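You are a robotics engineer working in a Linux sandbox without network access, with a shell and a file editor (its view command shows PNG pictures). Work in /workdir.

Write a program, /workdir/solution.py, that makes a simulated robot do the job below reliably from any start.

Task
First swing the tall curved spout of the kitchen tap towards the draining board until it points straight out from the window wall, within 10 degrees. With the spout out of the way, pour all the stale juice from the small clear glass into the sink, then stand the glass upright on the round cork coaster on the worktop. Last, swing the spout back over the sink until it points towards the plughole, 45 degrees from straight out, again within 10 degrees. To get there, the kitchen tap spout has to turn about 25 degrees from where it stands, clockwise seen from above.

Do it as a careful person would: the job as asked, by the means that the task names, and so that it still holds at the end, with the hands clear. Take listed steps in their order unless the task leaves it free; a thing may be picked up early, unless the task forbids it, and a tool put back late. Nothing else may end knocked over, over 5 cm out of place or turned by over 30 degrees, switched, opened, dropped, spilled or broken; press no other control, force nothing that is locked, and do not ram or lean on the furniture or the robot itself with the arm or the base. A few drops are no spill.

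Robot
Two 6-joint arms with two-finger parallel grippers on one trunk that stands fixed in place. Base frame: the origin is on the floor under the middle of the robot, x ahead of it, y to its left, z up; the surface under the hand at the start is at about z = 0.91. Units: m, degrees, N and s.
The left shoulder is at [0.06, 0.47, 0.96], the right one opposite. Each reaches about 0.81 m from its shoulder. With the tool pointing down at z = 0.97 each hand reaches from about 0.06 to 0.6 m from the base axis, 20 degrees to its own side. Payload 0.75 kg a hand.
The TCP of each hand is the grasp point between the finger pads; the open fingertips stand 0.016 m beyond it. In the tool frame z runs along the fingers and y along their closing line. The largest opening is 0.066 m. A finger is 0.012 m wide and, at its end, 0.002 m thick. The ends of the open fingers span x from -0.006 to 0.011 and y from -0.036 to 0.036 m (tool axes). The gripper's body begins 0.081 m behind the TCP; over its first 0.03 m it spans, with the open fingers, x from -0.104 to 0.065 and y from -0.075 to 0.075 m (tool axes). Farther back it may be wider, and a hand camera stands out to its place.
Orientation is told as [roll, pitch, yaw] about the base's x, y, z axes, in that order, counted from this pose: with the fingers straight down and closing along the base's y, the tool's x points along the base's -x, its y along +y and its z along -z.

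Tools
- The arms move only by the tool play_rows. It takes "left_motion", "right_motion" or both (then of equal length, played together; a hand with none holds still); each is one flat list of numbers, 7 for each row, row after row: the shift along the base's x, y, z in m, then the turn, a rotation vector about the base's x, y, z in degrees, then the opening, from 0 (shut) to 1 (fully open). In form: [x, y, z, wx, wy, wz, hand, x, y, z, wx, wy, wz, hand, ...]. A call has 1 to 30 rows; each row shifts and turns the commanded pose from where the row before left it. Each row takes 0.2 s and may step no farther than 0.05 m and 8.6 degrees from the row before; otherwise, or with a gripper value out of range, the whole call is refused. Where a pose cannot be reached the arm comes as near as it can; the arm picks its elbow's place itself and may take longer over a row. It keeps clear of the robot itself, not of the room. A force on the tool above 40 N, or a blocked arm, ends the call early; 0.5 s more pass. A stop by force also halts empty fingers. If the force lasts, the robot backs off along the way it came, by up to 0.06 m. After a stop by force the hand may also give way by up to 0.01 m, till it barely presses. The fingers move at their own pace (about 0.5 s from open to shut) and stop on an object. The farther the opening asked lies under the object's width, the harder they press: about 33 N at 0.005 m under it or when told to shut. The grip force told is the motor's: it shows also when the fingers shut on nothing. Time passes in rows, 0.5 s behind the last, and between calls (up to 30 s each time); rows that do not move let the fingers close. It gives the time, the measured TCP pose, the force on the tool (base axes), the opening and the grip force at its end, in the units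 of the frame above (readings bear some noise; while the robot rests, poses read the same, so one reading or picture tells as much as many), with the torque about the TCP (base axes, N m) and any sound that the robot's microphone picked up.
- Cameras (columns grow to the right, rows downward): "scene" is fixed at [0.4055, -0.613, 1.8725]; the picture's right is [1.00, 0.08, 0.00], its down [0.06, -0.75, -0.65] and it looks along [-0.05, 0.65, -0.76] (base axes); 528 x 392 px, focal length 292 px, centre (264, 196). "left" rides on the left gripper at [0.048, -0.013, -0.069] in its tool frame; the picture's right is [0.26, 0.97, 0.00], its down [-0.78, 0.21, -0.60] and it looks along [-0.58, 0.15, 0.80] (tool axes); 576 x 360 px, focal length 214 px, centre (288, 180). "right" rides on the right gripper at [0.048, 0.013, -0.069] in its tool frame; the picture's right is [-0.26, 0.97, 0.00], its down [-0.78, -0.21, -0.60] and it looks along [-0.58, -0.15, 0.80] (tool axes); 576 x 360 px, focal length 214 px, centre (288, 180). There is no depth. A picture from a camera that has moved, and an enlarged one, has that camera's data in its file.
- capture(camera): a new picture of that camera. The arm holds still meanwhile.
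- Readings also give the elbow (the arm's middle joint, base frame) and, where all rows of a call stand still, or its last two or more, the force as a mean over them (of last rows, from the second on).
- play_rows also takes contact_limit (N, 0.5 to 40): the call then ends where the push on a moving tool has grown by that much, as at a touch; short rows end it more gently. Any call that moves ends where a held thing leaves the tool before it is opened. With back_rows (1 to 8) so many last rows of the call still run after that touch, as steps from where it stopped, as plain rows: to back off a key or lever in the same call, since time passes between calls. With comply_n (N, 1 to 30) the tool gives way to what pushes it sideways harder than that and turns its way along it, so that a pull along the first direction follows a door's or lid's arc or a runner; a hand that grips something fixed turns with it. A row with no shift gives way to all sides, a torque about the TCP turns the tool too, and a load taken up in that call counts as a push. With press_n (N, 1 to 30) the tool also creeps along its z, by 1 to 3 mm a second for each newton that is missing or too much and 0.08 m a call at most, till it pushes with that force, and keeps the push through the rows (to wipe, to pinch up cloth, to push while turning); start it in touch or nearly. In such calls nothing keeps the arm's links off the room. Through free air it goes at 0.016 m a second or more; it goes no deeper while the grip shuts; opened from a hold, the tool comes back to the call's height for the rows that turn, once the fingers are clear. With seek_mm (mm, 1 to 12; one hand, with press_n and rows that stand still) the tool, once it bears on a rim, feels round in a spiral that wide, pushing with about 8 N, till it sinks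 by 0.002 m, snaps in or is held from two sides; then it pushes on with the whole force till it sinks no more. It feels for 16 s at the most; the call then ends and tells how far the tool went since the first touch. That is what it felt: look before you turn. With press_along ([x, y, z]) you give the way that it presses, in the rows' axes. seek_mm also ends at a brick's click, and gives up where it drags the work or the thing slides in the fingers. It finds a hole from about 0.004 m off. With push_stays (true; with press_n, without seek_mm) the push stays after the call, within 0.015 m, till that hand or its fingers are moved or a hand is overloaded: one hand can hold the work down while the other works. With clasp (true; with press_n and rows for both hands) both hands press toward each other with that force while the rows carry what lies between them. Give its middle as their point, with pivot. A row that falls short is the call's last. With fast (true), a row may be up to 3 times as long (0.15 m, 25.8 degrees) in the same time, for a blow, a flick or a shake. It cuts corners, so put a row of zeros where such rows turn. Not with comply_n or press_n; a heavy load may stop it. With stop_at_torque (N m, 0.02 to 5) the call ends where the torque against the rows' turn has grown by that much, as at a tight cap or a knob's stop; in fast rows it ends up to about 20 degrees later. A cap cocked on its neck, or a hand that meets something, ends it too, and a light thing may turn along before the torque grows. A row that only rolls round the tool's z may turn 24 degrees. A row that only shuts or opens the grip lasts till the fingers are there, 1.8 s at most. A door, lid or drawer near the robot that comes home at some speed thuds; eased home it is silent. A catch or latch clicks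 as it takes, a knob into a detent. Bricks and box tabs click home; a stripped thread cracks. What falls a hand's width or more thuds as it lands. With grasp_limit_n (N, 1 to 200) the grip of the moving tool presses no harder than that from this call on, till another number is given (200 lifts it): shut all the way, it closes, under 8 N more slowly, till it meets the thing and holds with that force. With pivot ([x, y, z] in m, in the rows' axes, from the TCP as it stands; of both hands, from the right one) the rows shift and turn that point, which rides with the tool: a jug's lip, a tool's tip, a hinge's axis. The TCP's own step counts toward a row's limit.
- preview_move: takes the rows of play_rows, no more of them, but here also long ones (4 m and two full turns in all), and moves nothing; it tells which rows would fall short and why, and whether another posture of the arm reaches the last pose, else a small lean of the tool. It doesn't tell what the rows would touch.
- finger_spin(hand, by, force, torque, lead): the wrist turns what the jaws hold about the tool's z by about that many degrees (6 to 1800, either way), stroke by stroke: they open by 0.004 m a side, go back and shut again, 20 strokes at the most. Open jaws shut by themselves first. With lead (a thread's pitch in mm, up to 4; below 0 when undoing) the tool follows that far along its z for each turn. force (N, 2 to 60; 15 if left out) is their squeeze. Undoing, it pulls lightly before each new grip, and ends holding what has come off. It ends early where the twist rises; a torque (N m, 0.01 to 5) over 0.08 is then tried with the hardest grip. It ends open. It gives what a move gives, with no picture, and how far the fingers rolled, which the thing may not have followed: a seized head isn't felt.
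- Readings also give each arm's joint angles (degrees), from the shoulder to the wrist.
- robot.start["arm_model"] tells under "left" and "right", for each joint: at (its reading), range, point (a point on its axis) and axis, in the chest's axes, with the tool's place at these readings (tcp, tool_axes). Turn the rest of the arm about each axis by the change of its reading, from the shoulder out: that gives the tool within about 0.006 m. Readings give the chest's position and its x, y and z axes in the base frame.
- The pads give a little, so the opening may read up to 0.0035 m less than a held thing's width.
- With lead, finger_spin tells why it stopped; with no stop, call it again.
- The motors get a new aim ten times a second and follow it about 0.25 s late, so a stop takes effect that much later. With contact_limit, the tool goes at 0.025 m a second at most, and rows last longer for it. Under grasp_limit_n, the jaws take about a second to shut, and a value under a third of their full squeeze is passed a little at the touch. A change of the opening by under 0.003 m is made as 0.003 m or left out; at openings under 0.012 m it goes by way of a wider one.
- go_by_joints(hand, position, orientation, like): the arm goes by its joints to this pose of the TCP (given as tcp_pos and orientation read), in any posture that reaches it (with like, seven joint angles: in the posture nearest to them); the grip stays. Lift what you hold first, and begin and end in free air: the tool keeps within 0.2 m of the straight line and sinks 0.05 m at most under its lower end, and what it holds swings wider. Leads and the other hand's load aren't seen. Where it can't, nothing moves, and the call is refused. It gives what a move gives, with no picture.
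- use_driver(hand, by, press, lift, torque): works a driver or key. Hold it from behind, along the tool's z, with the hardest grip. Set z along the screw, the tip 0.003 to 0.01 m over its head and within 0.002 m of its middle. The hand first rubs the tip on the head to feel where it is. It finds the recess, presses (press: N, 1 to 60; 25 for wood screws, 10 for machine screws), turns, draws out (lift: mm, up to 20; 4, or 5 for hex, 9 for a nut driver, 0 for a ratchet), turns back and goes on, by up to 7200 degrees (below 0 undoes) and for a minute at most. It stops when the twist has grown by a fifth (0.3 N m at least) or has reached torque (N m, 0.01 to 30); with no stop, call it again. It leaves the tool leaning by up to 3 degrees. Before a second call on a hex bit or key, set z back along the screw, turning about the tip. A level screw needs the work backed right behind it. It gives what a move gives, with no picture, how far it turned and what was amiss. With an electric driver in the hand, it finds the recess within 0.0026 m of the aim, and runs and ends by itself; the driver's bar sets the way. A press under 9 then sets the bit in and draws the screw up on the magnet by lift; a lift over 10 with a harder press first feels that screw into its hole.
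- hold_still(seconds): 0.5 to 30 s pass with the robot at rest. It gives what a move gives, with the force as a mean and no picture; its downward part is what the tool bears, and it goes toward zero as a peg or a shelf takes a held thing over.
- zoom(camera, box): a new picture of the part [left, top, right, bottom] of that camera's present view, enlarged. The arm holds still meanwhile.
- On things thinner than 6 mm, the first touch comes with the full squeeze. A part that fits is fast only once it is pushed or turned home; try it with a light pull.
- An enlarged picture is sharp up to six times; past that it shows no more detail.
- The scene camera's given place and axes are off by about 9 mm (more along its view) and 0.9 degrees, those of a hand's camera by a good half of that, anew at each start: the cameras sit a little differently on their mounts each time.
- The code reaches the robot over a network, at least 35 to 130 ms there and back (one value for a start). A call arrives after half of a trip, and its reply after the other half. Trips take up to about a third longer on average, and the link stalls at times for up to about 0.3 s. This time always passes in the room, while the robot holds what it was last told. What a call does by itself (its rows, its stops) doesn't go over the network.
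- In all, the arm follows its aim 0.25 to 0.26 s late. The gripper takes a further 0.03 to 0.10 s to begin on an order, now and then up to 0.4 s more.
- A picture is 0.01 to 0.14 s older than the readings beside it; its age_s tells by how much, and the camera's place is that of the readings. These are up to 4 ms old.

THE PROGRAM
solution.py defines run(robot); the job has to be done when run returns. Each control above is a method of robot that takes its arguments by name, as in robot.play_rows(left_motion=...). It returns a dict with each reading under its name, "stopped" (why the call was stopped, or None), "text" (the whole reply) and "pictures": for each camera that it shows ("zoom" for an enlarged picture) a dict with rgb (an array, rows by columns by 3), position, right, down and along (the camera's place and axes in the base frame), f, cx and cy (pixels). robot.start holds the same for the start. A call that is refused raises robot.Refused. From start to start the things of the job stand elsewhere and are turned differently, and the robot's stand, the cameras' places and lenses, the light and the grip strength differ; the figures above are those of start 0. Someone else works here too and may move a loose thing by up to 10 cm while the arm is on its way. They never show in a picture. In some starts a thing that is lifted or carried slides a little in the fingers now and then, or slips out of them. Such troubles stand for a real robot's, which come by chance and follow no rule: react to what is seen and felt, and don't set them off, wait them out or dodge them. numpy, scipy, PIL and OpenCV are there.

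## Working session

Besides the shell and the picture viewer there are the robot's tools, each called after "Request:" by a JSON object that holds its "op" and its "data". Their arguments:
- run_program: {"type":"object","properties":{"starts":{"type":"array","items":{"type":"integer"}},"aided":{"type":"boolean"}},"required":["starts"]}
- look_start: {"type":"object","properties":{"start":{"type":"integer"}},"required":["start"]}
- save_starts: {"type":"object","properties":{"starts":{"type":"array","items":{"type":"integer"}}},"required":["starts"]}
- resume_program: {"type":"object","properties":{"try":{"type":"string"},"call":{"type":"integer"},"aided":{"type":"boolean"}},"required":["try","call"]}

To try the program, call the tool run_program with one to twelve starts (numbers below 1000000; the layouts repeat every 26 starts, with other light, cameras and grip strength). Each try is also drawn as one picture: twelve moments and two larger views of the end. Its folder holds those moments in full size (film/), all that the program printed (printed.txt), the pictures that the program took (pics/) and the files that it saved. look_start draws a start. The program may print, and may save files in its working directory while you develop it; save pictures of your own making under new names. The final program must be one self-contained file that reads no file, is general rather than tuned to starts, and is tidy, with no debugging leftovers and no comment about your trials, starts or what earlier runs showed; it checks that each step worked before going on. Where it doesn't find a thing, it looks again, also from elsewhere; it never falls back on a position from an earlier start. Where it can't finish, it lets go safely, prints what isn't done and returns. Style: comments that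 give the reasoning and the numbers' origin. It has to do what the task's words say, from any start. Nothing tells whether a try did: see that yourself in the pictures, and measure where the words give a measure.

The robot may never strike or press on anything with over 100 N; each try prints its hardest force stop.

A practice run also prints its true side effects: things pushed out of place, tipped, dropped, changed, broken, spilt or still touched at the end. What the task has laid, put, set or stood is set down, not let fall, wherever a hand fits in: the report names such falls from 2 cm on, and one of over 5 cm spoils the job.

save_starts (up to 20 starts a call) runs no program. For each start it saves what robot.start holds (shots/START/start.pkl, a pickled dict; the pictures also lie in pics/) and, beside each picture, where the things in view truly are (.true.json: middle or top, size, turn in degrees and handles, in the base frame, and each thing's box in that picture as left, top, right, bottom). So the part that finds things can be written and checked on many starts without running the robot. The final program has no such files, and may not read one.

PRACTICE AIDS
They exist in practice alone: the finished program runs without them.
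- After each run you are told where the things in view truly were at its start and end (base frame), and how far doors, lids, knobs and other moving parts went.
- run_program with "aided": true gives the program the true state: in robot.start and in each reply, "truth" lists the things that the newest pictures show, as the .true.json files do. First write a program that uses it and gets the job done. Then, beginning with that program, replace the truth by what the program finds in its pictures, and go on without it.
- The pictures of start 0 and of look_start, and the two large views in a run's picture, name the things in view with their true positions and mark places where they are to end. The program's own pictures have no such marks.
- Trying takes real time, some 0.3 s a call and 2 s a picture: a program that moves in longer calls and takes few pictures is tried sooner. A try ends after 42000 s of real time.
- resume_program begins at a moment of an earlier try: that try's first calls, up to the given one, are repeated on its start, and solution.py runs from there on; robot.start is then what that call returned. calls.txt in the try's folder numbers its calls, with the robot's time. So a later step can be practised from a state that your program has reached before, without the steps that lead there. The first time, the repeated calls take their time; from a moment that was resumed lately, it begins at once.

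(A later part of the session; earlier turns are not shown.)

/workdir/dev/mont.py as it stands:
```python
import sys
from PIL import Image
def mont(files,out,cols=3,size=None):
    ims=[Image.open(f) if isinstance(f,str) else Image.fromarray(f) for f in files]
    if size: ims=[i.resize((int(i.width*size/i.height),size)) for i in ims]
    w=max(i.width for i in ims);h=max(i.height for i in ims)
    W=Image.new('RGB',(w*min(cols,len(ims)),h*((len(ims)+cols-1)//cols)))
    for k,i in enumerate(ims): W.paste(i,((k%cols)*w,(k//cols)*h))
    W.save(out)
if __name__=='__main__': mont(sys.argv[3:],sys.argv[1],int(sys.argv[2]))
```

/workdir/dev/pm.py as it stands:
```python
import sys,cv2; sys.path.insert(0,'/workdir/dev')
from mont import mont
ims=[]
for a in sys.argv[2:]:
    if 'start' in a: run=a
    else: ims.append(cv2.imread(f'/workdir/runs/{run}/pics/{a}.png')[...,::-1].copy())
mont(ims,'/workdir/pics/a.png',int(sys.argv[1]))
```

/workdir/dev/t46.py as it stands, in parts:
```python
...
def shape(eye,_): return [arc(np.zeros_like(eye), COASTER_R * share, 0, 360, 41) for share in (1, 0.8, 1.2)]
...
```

Request:
{"op": "run_program", "data": {"starts": [1095,1096,1097,1098,1099,1100,1101,1102,1103,1104,1105,1106], "aided": false}}

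```text
start 1095: the program ran to its end; ended at 148 s after 95 calls; force stops 0; side effects: none; picture: runs/034_start1095/film.png
truly, at the start (base frame, m): kitchen tap spout middle [0.696, 0.309, 1.279], turned to 25.0 degrees (shut 0.0, open 60.0); small glass middle [0.306, -0.205, 0.948], turned 79.0 degrees; kitchen sink top [0.56, 0.098, 0.748], turned -90.0 degrees; coaster middle [0.38, -0.355, 0.913], turned -79.0 degrees; cutlery top drawer middle [0.476, -0.458, 0.779], slid to 0.0 (shut 0.0, open 0.42); dish cloth middle [0.667, 0.489, 0.932], its own corners [[0.576, 0.519, 0.918], [0.657, 0.452, 0.918], [0.791, 0.464, 0.918], [0.705, 0.522, 0.957]], 28% lying open
truly, at the end (base frame, m): kitchen tap spout middle [0.71, 0.288, 1.279], turned to 42.6 degrees (shut 0.0, open 60.0); small glass middle [0.383, -0.359, 0.954], turned 50.0 degrees; kitchen sink top [0.56, 0.098, 0.748], turned -90.0 degrees; coaster middle [0.38, -0.355, 0.913], turned -79.0 degrees; cutlery top drawer middle [0.476, -0.458, 0.779], slid to 0.0 (shut 0.0, open 0.42); dish cloth middle [0.667, 0.489, 0.932], its own corners [[0.576, 0.519, 0.918], [0.657, 0.452, 0.918], [0.791, 0.464, 0.918], [0.705, 0.522, 0.957]], 28% lying open
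truly, parts that move: kitchen tap spout turns from 0 (shut) to 60 (open) degrees: 25 at the start, 1.9 to 42.6 on the way, 42.6 at the end; cutlery top drawer slides from 0 (shut) to 420 (open) mm: 0 at the start, 0 to 0 on the way, 0 at the end; kitchen tap lever turns from 0 (shut) to 40 (open) degrees: 0 at the start, 0 to 0 on the way, 0 at the end; cutlery second drawer slides from 0 (shut) to 420 (open) mm: 0 at the start, 0 to 0 on the way, 0 at the end
Done: the juice is poured out, the glass is on the coaster and the spout is back over the sink.

start 1096: the program ran to its end; ended at 148 s after 94 calls; force stops 0; side effects: none; picture: runs/034_start1096/film.png
truly, at the start (base frame, m): kitchen tap spout middle [0.696, 0.309, 1.279], turned to 25.0 degrees (shut 0.0, open 60.0); small glass middle [0.313, -0.084, 0.948], turned 140.0 degrees; kitchen sink top [0.56, 0.098, 0.748], turned -90.0 degrees; coaster middle [0.363, -0.43, 0.913], turned -115.0 degrees; cutlery top drawer middle [0.476, -0.458, 0.779], slid to 0.0 (shut 0.0, open 0.42); dish cloth middle [0.667, 0.489, 0.932], its own corners [[0.576, 0.519, 0.918], [0.657, 0.452, 0.918], [0.791, 0.464, 0.918], [0.705, 0.522, 0.957]], 28% lying open
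truly, at the end (base frame, m): kitchen tap spout middle [0.712, 0.286, 1.279], turned to 44.6 degrees (shut 0.0, open 60.0); small glass middle [0.362, -0.438, 0.954], turned 89.0 degrees; kitchen sink top [0.56, 0.098, 0.748], turned -90.0 degrees; coaster middle [0.363, -0.43, 0.913], turned -115.0 degrees; cutlery top drawer middle [0.476, -0.458, 0.779], slid to 0.0 (shut 0.0, open 0.42)
truly, parts that move: kitchen tap spout turns from 0 (shut) to 60 (open) degrees: 25 at the start, 3.8 to 44.6 on the way, 44.6 at the end; cutlery top drawer slides from 0 (shut) to 420 (open) mm: 0 at the start, 0 to 0 on the way, 0 at the end; kitchen tap lever turns from 0 (shut) to 40 (open) degrees: 0 at the start, 0 to 0 on the way, 0 at the end
Done: the juice is poured out, the glass is on the coaster and the spout is back over the sink.

start 1097: the program ran to its end; ended at 150 s after 102 calls; force stops 0; side effects: none; picture: runs/034_start1097/film.png
truly, at the start (base frame, m): kitchen tap spout middle [0.696, 0.309, 1.279], turned to 25.0 degrees (shut 0.0, open 60.0); small glass middle [0.295, -0.153, 0.948], turned -19.0 degrees; kitchen sink top [0.56, 0.098, 0.748], turned -90.0 degrees; coaster middle [0.414, -0.381, 0.913], turned 52.0 degrees; cutlery top drawer middle [0.476, -0.458, 0.779], slid to 0.0 (shut 0.0, open 0.42); dish cloth middle [0.667, 0.489, 0.932], its own corners [[0.576, 0.519, 0.918], [0.657, 0.452, 0.918], [0.791, 0.464, 0.918], [0.705, 0.522, 0.957]], 28% lying open
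truly, at the end (base frame, m): kitchen tap spout middle [0.711, 0.287, 1.279], turned to 43.8 degrees (shut 0.0, open 60.0); small glass middle [0.416, -0.383, 0.954], turned -54.0 degrees; kitchen sink top [0.56, 0.098, 0.748], turned -90.0 degrees; coaster middle [0.414, -0.381, 0.913], turned 52.0 degrees; cutlery top drawer middle [0.476, -0.458, 0.779], slid to 0.0 (shut 0.0, open 0.42); dish cloth middle [0.667, 0.489, 0.932], its own corners [[0.576, 0.519, 0.918], [0.657, 0.452, 0.918], [0.791, 0.464, 0.918], [0.705, 0.522, 0.957]], 28% lying open
truly, parts that move: kitchen tap spout turns from 0 (shut) to 60 (open) degrees: 25 at the start, 3.8 to 43.8 on the way, 43.8 at the end; cutlery top drawer slides from 0 (shut) to 420 (open) mm: 0 at the start, 0 to 0 on the way, 0 at the end; kitchen tap lever turns from 0 (shut) to 40 (open) degrees: 0 at the start, 0 to 0 on the way, 0 at the end; cutlery second drawer slides from 0 (shut) to 420 (open) mm: 0 at the start, 0 to 0 on the way, 0 at the end
Done: the juice is poured out, the glass is on the coaster and the spout is back over the sink.

start 1098: the program ran to its end; ended at 147 s after 95 calls; force stops 0; side effects: none; picture: runs/034_start1098/film.png
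truly, at the start (base frame, m): kitchen tap spout middle [0.696, 0.309, 1.279], turned to 25.0 degrees (shut 0.0, open 60.0); small glass middle [0.291, -0.2, 0.948], turned -53.0 degrees; kitchen sink top [0.56, 0.098, 0.748], turned -90.0 degrees; coaster middle [0.426, -0.35, 0.913], turned -124.0 degrees; cutlery top drawer middle [0.476, -0.458, 0.779], slid to 0.0 (shut 0.0, open 0.42); dish cloth middle [0.667, 0.489, 0.932], its own corners [[0.576, 0.519, 0.918], [0.657, 0.452, 0.918], [0.791, 0.464, 0.918], [0.705, 0.522, 0.957]], 28% lying open
truly, at the end (base frame, m): kitchen tap spout middle [0.712, 0.286, 1.279], turned to 44.6 degrees (shut 0.0, open 60.0); small glass middle [0.416, -0.345, 0.954], turned -84.0 degrees; kitchen sink top [0.56, 0.098, 0.748], turned -90.0 degrees; coaster middle [0.426, -0.35, 0.913], turned -124.0 degrees; cutlery top drawer middle [0.476, -0.458, 0.779], slid to 0.0 (shut 0.0, open 0.42); dish cloth middle [0.667, 0.489, 0.932], its own corners [[0.576, 0.519, 0.918], [0.657, 0.452, 0.918], [0.791, 0.464, 0.918], [0.705, 0.522, 0.957]], 28% lying open
truly, parts that move: kitchen tap spout turns from 0 (shut) to 60 (open) degrees: 25 at the start, 3.6 to 44.6 on the way, 44.6 at the end; cutlery top drawer slides from 0 (shut) to 420 (open) mm: 0 at the start, 0 to 0 on the way, 0 at the end; kitchen tap lever turns from 0 (shut) to 40 (open) degrees: 0 at the start, 0 to 0 on the way, 0 at the end; cutlery second drawer slides from 0 (shut) to 420 (open) mm: 0 at the start, 0 to 0 on the way, 0 at the end
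Done: the juice is poured out, the glass is on the coaster and the spout is back over the sink.

start 1099: the program ran to its end; ended at 152 s after 100 calls; force stops 0; side effects: none; picture: runs/034_start1099/film.png
truly, at the start (base frame, m): kitchen tap spout middle [0.696, 0.309, 1.279], turned to 25.0 degrees (shut 0.0, open 60.0); small glass middle [0.38, -0.257, 0.948], turned -145.0 degrees; kitchen sink top [0.56, 0.098, 0.748], turned -90.0 degrees; coaster middle [0.414, -0.361, 0.913], turned -75.0 degrees; cutlery top drawer middle [0.476, -0.458, 0.779], slid to 0.0 (shut 0.0, open 0.42); dish cloth middle [0.667, 0.489, 0.932], its own corners [[0.576, 0.519, 0.918], [0.657, 0.452, 0.918], [0.791, 0.464, 0.918], [0.705, 0.522, 0.957]], 28% lying open
truly, at the end (base frame, m): kitchen tap spout middle [0.711, 0.287, 1.279], turned to 43.5 degrees (shut 0.0, open 60.0); small glass middle [0.407, -0.361, 0.954], turned -161.0 degrees; kitchen sink top [0.56, 0.098, 0.748], turned -90.0 degrees; coaster middle [0.414, -0.361, 0.913], turned -75.0 degrees; cutlery top drawer middle [0.476, -0.458, 0.779], slid to 0.0 (shut 0.0, open 0.42); dish cloth middle [0.667, 0.489, 0.932], its own corners [[0.576, 0.519, 0.918], [0.657, 0.452, 0.918], [0.791, 0.464, 0.918], [0.705, 0.522, 0.957]], 28% lying open
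truly, parts that move: kitchen tap spout turns from 0 (shut) to 60 (open) degrees: 25 at the start, 2.5 to 43.5 on the way, 43.5 at the end; cutlery top drawer slides from 0 (shut) to 420 (open) mm: 0 at the start, 0 to 0 on the way, 0 at the end; kitchen tap lever turns from 0 (shut) to 40 (open) degrees: 0 at the start, 0 to 0 on the way, 0 at the end
Done: the juice is poured out, the glass is on the coaster and the spout is back over the sink.

start 1100: the program ran to its end; ended at 156 s after 96 calls; force stops 0; side effects: none; picture: runs/034_start1100/film.png
truly, at the start (base frame, m): kitchen tap spout middle [0.696, 0.309, 1.279], turned to 25.0 degrees (shut 0.0, open 60.0); small glass middle [0.317, -0.033, 0.948], turned -61.0 degrees; kitchen sink top [0.56, 0.098, 0.748], turned -90.0 degrees; coaster middle [0.337, -0.438, 0.913], turned -80.0 degrees; cutlery top drawer middle [0.476, -0.458, 0.779], slid to 0.0 (shut 0.0, open 0.42); dish cloth middle [0.667, 0.489, 0.932], its own corners [[0.576, 0.519, 0.918], [0.657, 0.452, 0.918], [0.791, 0.464, 0.918], [0.705, 0.522, 0.957]], 28% lying open
truly, at the end (base frame, m): kitchen tap spout middle [0.712, 0.287, 1.279], turned to 44.1 degrees (shut 0.0, open 60.0); small glass middle [0.333, -0.439, 0.954], turned -112.0 degrees; kitchen sink top [0.56, 0.098, 0.748], turned -90.0 degrees; coaster middle [0.337, -0.438, 0.913], turned -81.0 degrees; cutlery top drawer middle [0.476, -0.458, 0.779], slid to 0.0 (shut 0.0, open 0.42); dish cloth middle [0.667, 0.489, 0.932], its own corners [[0.576, 0.519, 0.918], [0.657, 0.452, 0.918], [0.791, 0.464, 0.918], [0.705, 0.522, 0.957]], 28% lying open
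truly, parts that move: kitchen tap spout turns from 0 (shut) to 60 (open) degrees: 25 at the start, 3.3 to 44.1 on the way, 44.1 at the end; cutlery top drawer slides from 0 (shut) to 420 (open) mm: 0 at the start, 0 to 0 on the way, 0 at the end; kitchen tap lever turns from 0 (shut) to 40 (open) degrees: 0 at the start, 0 to 0 on the way, 0 at the end; cutlery second drawer slides from 0 (shut) to 420 (open) mm: 0 at the start, 0 to 0 on the way, 0 at the end
Done: the juice is poured out, the glass is on the coaster and the spout is back over the sink.

start 1101: the program ran to its end; ended at 149 s after 98 calls; force stops 0; side effects: none; picture: runs/034_start1101/film.png
truly, at the start (base frame, m): kitchen tap spout middle [0.696, 0.309, 1.279], turned to 25.0 degrees (shut 0.0, open 60.0); small glass middle [0.312, -0.188, 0.948], turned 24.0 degrees; kitchen sink top [0.56, 0.098, 0.748], turned -90.0 degrees; coaster middle [0.411, -0.315, 0.913], turned 97.0 degrees; cutlery top drawer middle [0.476, -0.458, 0.779], slid to 0.0 (shut 0.0, open 0.42); dish cloth middle [0.667, 0.489, 0.932], its own corners [[0.576, 0.519, 0.918], [0.657, 0.452, 0.918], [0.791, 0.464, 0.918], [0.705, 0.522, 0.957]], 28% lying open
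truly, at the end (base frame, m): kitchen tap spout middle [0.711, 0.287, 1.279], turned to 43.4 degrees (shut 0.0, open 60.0); small glass middle [0.408, -0.317, 0.954], turned 1.0 degrees; kitchen sink top [0.56, 0.098, 0.748], turned -90.0 degrees; coaster middle [0.411, -0.315, 0.913], turned 97.0 degrees; cutlery top drawer middle [0.476, -0.458, 0.779], slid to 0.0 (shut 0.0, open 0.42)
truly, parts that move: kitchen tap spout turns from 0 (shut) to 60 (open) degrees: 25 at the start, 2 to 43.4 on the way, 43.4 at the end; cutlery top drawer slides from 0 (shut) to 420 (open) mm: 0 at the start, 0 to 0 on the way, 0 at the end; kitchen tap lever turns from 0 (shut) to 40 (open) degrees: 0 at the start, 0 to 0 on the way, 0 at the end
Done: the juice is poured out, the glass is on the coaster and the spout is back over the sink.

start 1102: the program ran to its end; ended at 143 s after 94 calls; force stops 0; side effects: none; picture: runs/034_start1102/film.png
truly, at the start (base frame, m): kitchen tap spout middle [0.696, 0.309, 1.279], turned to 25.0 degrees (shut 0.0, open 60.0); small glass middle [0.334, -0.057, 0.948], turned 69.0 degrees; kitchen sink top [0.56, 0.098, 0.748], turned -90.0 degrees; coaster middle [0.335, -0.398, 0.913], turned 65.0 degrees; cutlery top drawer middle [0.476, -0.458, 0.779], slid to 0.0 (shut 0.0, open 0.42); dish cloth middle [0.667, 0.489, 0.932], its own corners [[0.576, 0.519, 0.918], [0.657, 0.452, 0.918], [0.791, 0.464, 0.918], [0.705, 0.522, 0.957]], 28% lying open
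truly, at the end (base frame, m): kitchen tap spout middle [0.714, 0.284, 1.279], turned to 46.2 degrees (shut 0.0, open 60.0); small glass middle [0.321, -0.398, 0.954], turned 32.0 degrees; kitchen sink top [0.56, 0.098, 0.748], turned -90.0 degrees; coaster middle [0.335, -0.398, 0.913], turned 65.0 degrees; cutlery top drawer middle [0.476, -0.458, 0.779], slid to 0.0 (shut 0.0, open 0.42); dish cloth middle [0.667, 0.489, 0.932], its own corners [[0.576, 0.519, 0.918], [0.657, 0.452, 0.918], [0.791, 0.464, 0.918], [0.705, 0.522, 0.957]], 28% lying open
truly, parts that move: kitchen tap spout turns from 0 (shut) to 60 (open) degrees: 25 at the start, 5.8 to 46.2 on the way, 46.2 at the end; cutlery top drawer slides from 0 (shut) to 420 (open) mm: 0 at the start, 0 to 0 on the way, 0 at the end; kitchen tap lever turns from 0 (shut) to 40 (open) degrees: 0 at the start, 0 to 0 on the way, 0 at the end; cutlery second drawer slides from 0 (shut) to 420 (open) mm: 0 at the start, 0 to 0 on the way, 0 at the end
Done: the juice is poured out, the glass is on the coaster and the spout is back over the sink.

start 1103: the program ran to its end; ended at 149 s after 98 calls; force stops 0; side effects: none; picture: runs/034_start1103/film.png
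truly, at the start (base frame, m): kitchen tap spout middle [0.696, 0.309, 1.279], turned to 25.0 degrees (shut 0.0, open 60.0); small glass middle [0.41, -0.202, 0.948], turned 100.0 degrees; kitchen sink top [0.56, 0.098, 0.748], turned -90.0 degrees; coaster middle [0.421, -0.397, 0.913], turned -80.0 degrees; cutlery top drawer middle [0.476, -0.458, 0.779], slid to 0.0 (shut 0.0, open 0.42); dish cloth middle [0.667, 0.489, 0.932], its own corners [[0.576, 0.519, 0.918], [0.657, 0.452, 0.918], [0.791, 0.464, 0.918], [0.705, 0.522, 0.957]], 28% lying open
truly, at the end (base frame, m): kitchen tap spout middle [0.708, 0.29, 1.279], turned to 40.9 degrees (shut 0.0, open 60.0); small glass middle [0.418, -0.398, 0.954], turned 75.0 degrees; kitchen sink top [0.56, 0.098, 0.748], turned -90.0 degrees; coaster middle [0.421, -0.397, 0.913], turned -80.0 degrees; cutlery top drawer middle [0.476, -0.458, 0.779], slid to 0.0 (shut 0.0, open 0.42); dish cloth middle [0.667, 0.489, 0.932], its own corners [[0.576, 0.519, 0.918], [0.657, 0.452, 0.918], [0.791, 0.464, 0.918], [0.705, 0.522, 0.957]], 28% lying open
truly, parts that move: kitchen tap spout turns from 0 (shut) to 60 (open) degrees: 25 at the start, 0.1 to 40.9 on the way, 40.9 at the end; cutlery top drawer slides from 0 (shut) to 420 (open) mm: 0 at the start, 0 to 0 on the way, 0 at the end; kitchen tap lever turns from 0 (shut) to 40 (open) degrees: 0 at the start, 0 to 0 on the way, 0 at the end
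Done: the juice is poured out, the glass is on the coaster and the spout is back over the sink.

start 1104: the program ran to its end; ended at 50 s after 44 calls; force stops 0; side effects: none; picture: runs/034_start1104/film.png
truly, at the start (base frame, m): kitchen tap spout middle [0.696, 0.309, 1.279], turned to 25.0 degrees (shut 0.0, open 60.0); small glass middle [0.304, -0.086, 0.948], turned 158.0 degrees; kitchen sink top [0.56, 0.098, 0.748], turned -90.0 degrees; coaster middle [0.473, -0.238, 0.913], turned 147.0 degrees; cutlery top drawer middle [0.476, -0.458, 0.779], slid to 0.0 (shut 0.0, open 0.42); dish cloth middle [0.667, 0.489, 0.932], its own corners [[0.576, 0.519, 0.918], [0.657, 0.452, 0.918], [0.791, 0.464, 0.918], [0.705, 0.522, 0.957]], 28% lying open
truly, at the end (base frame, m): kitchen tap spout middle [0.688, 0.341, 1.279], turned to 3.0 degrees (shut 0.0, open 60.0); small glass middle [0.304, -0.086, 0.948], turned 158.0 degrees; kitchen sink top [0.56, 0.098, 0.748], turned -90.0 degrees; coaster middle [0.473, -0.238, 0.913], turned 147.0 degrees; cutlery top drawer middle [0.476, -0.458, 0.779], slid to 0.0 (shut 0.0, open 0.42)
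truly, parts that move: kitchen tap spout turns from 0 (shut) to 60 (open) degrees: 25 at the start, 3 to 25 on the way, 3 at the end; cutlery top drawer slides from 0 (shut) to 420 (open) mm: 0 at the start, 0 to 0 on the way, 0 at the end; kitchen tap lever turns from 0 (shut) to 40 (open) degrees: 0 at the start, 0 to 0 on the way, 0 at the end
Stopped: the glass of juice is not to be seen standing on the worktop. Not done: pour the juice into the sink; stand the glass on the coaster; swing the spout back.

start 1105: the program ran to its end; ended at 154 s after 98 calls; force stops 0; side effects: none; picture: runs/034_start1105/film.png
truly, at the start (base frame, m): kitchen tap spout middle [0.696, 0.309, 1.279], turned to 25.0 degrees (shut 0.0, open 60.0); small glass middle [0.308, -0.228, 0.948], turned 74.0 degrees; kitchen sink top [0.56, 0.098, 0.748], turned -90.0 degrees; coaster middle [0.451, -0.217, 0.913], turned 134.0 degrees; cutlery top drawer middle [0.476, -0.458, 0.779], slid to 0.0 (shut 0.0, open 0.42); dish cloth middle [0.667, 0.489, 0.932], its own corners [[0.576, 0.519, 0.918], [0.657, 0.452, 0.918], [0.791, 0.464, 0.918], [0.705, 0.522, 0.957]], 28% lying open
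truly, at the end (base frame, m): kitchen tap spout middle [0.71, 0.288, 1.279], turned to 42.8 degrees (shut 0.0, open 60.0); small glass middle [0.453, -0.216, 0.954], turned 61.0 degrees; kitchen sink top [0.56, 0.098, 0.748], turned -90.0 degrees; coaster middle [0.451, -0.217, 0.913], turned 134.0 degrees; cutlery top drawer middle [0.476, -0.458, 0.779], slid to 0.0 (shut 0.0, open 0.42); dish cloth middle [0.667, 0.489, 0.932], its own corners [[0.576, 0.519, 0.918], [0.657, 0.452, 0.918], [0.791, 0.464, 0.918], [0.705, 0.522, 0.957]], 28% lying open
truly, parts that move: kitchen tap spout turns from 0 (shut) to 60 (open) degrees: 25 at the start, 3.5 to 42.8 on the way, 42.8 at the end; cutlery top drawer slides from 0 (shut) to 420 (open) mm: 0 at the start, 0 to 0 on the way, 0 at the end; kitchen tap lever turns from 0 (shut) to 40 (open) degrees: 0 at the start, 0 to 0 on the way, 0 at the end; cutlery second drawer slides from 0 (shut) to 420 (open) mm: 0 at the start, 0 to 0 on the way, 0 at the end
Done: the juice is poured out, the glass is on the coaster and the spout is back over the sink.

start 1106: the program ran to its end; ended at 151 s after 94 calls; force stops 0; side effects: none; picture: runs/034_start1106/film.png
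truly, at the start (base frame, m): kitchen tap spout middle [0.696, 0.309, 1.279], turned to 25.0 degrees (shut 0.0, open 60.0); small glass middle [0.317, -0.207, 0.948], turned -19.0 degrees; kitchen sink top [0.56, 0.098, 0.748], turned -90.0 degrees; coaster middle [0.399, -0.321, 0.913], turned -164.0 degrees; cutlery top drawer middle [0.476, -0.458, 0.779], slid to 0.0 (shut 0.0, open 0.42); dish cloth middle [0.667, 0.489, 0.932], its own corners [[0.576, 0.519, 0.918], [0.657, 0.452, 0.918], [0.791, 0.464, 0.918], [0.705, 0.522, 0.957]], 28% lying open
truly, at the end (base frame, m): kitchen tap spout middle [0.712, 0.287, 1.279], turned to 44.1 degrees (shut 0.0, open 60.0); small glass middle [0.406, -0.323, 0.954], turned -43.0 degrees; kitchen sink top [0.56, 0.098, 0.748], turned -90.0 degrees; coaster middle [0.399, -0.321, 0.913], turned -164.0 degrees; cutlery top drawer middle [0.476, -0.458, 0.779], slid to 0.0 (shut 0.0, open 0.42); dish cloth middle [0.667, 0.489, 0.932], its own corners [[0.576, 0.519, 0.918], [0.657, 0.452, 0.918], [0.791, 0.464, 0.918], [0.705, 0.522, 0.957]], 28% lying open
truly, parts that move: kitchen tap spout turns from 0 (shut) to 60 (open) degrees: 25 at the start, 3.7 to 44.1 on the way, 44.1 at the end; cutlery top drawer slides from 0 (shut) to 420 (open) mm: 0 at the start, 0 to 0 on the way, 0 at the end; kitchen tap lever turns from 0 (shut) to 40 (open) degrees: 0 at the start, 0 to 0 on the way, 0 at the end; cutlery second drawer slides from 0 (shut) to 420 (open) mm: 0 at the start, 0 to 0 on the way, 0 at the end
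Done: the juice is poured out, the glass is on the coaster and the spout is back over the sink.
```

```bash
cd /workdir; md5sum solution.py dev/main.py; ls runs/034_start1104/pics | grep png | sed 's/.png//' | tr '\n' ' '; echo; names=$(ls runs/034_start1104/pics | grep png | sed 's/.png//' | awk '$0>="026"' | grep -E "scene|right" | head -8 | tr '\n' ' '); echo $names; python dev/pm.py 4 034_start1104 $names; python -c "
import cv2
im=cv2.imread('/workdir/pics/a.png'); cv2.imwrite('/workdir/pics/a.png', cv2.resize(im,(1900,int(im.shape[0]*1900/im.shape[1])),interpolation=cv2.INTER_AREA))"
```

```text
d1f8751ccfef6ec7cf8219f798c763a9  solution.py
d1f8751ccfef6ec7cf8219f798c763a9  dev/main.py
000_left 000_right 000_scene 001_scene 002_scene 003_zoom 004_zoom 007_left 009_left 011_left 014_left 026_zoom 027_scene 028_zoom 029_zoom 030_right 031_zoom 033_scene 034_zoom 035_zoom 036_right 038_scene 039_zoom 040_zoom 041_right 043_scene 044_zoom 045_zoom 046_right 
027_scene 030_right 033_scene 036_right 038_scene 041_right 043_scene 046_right
```

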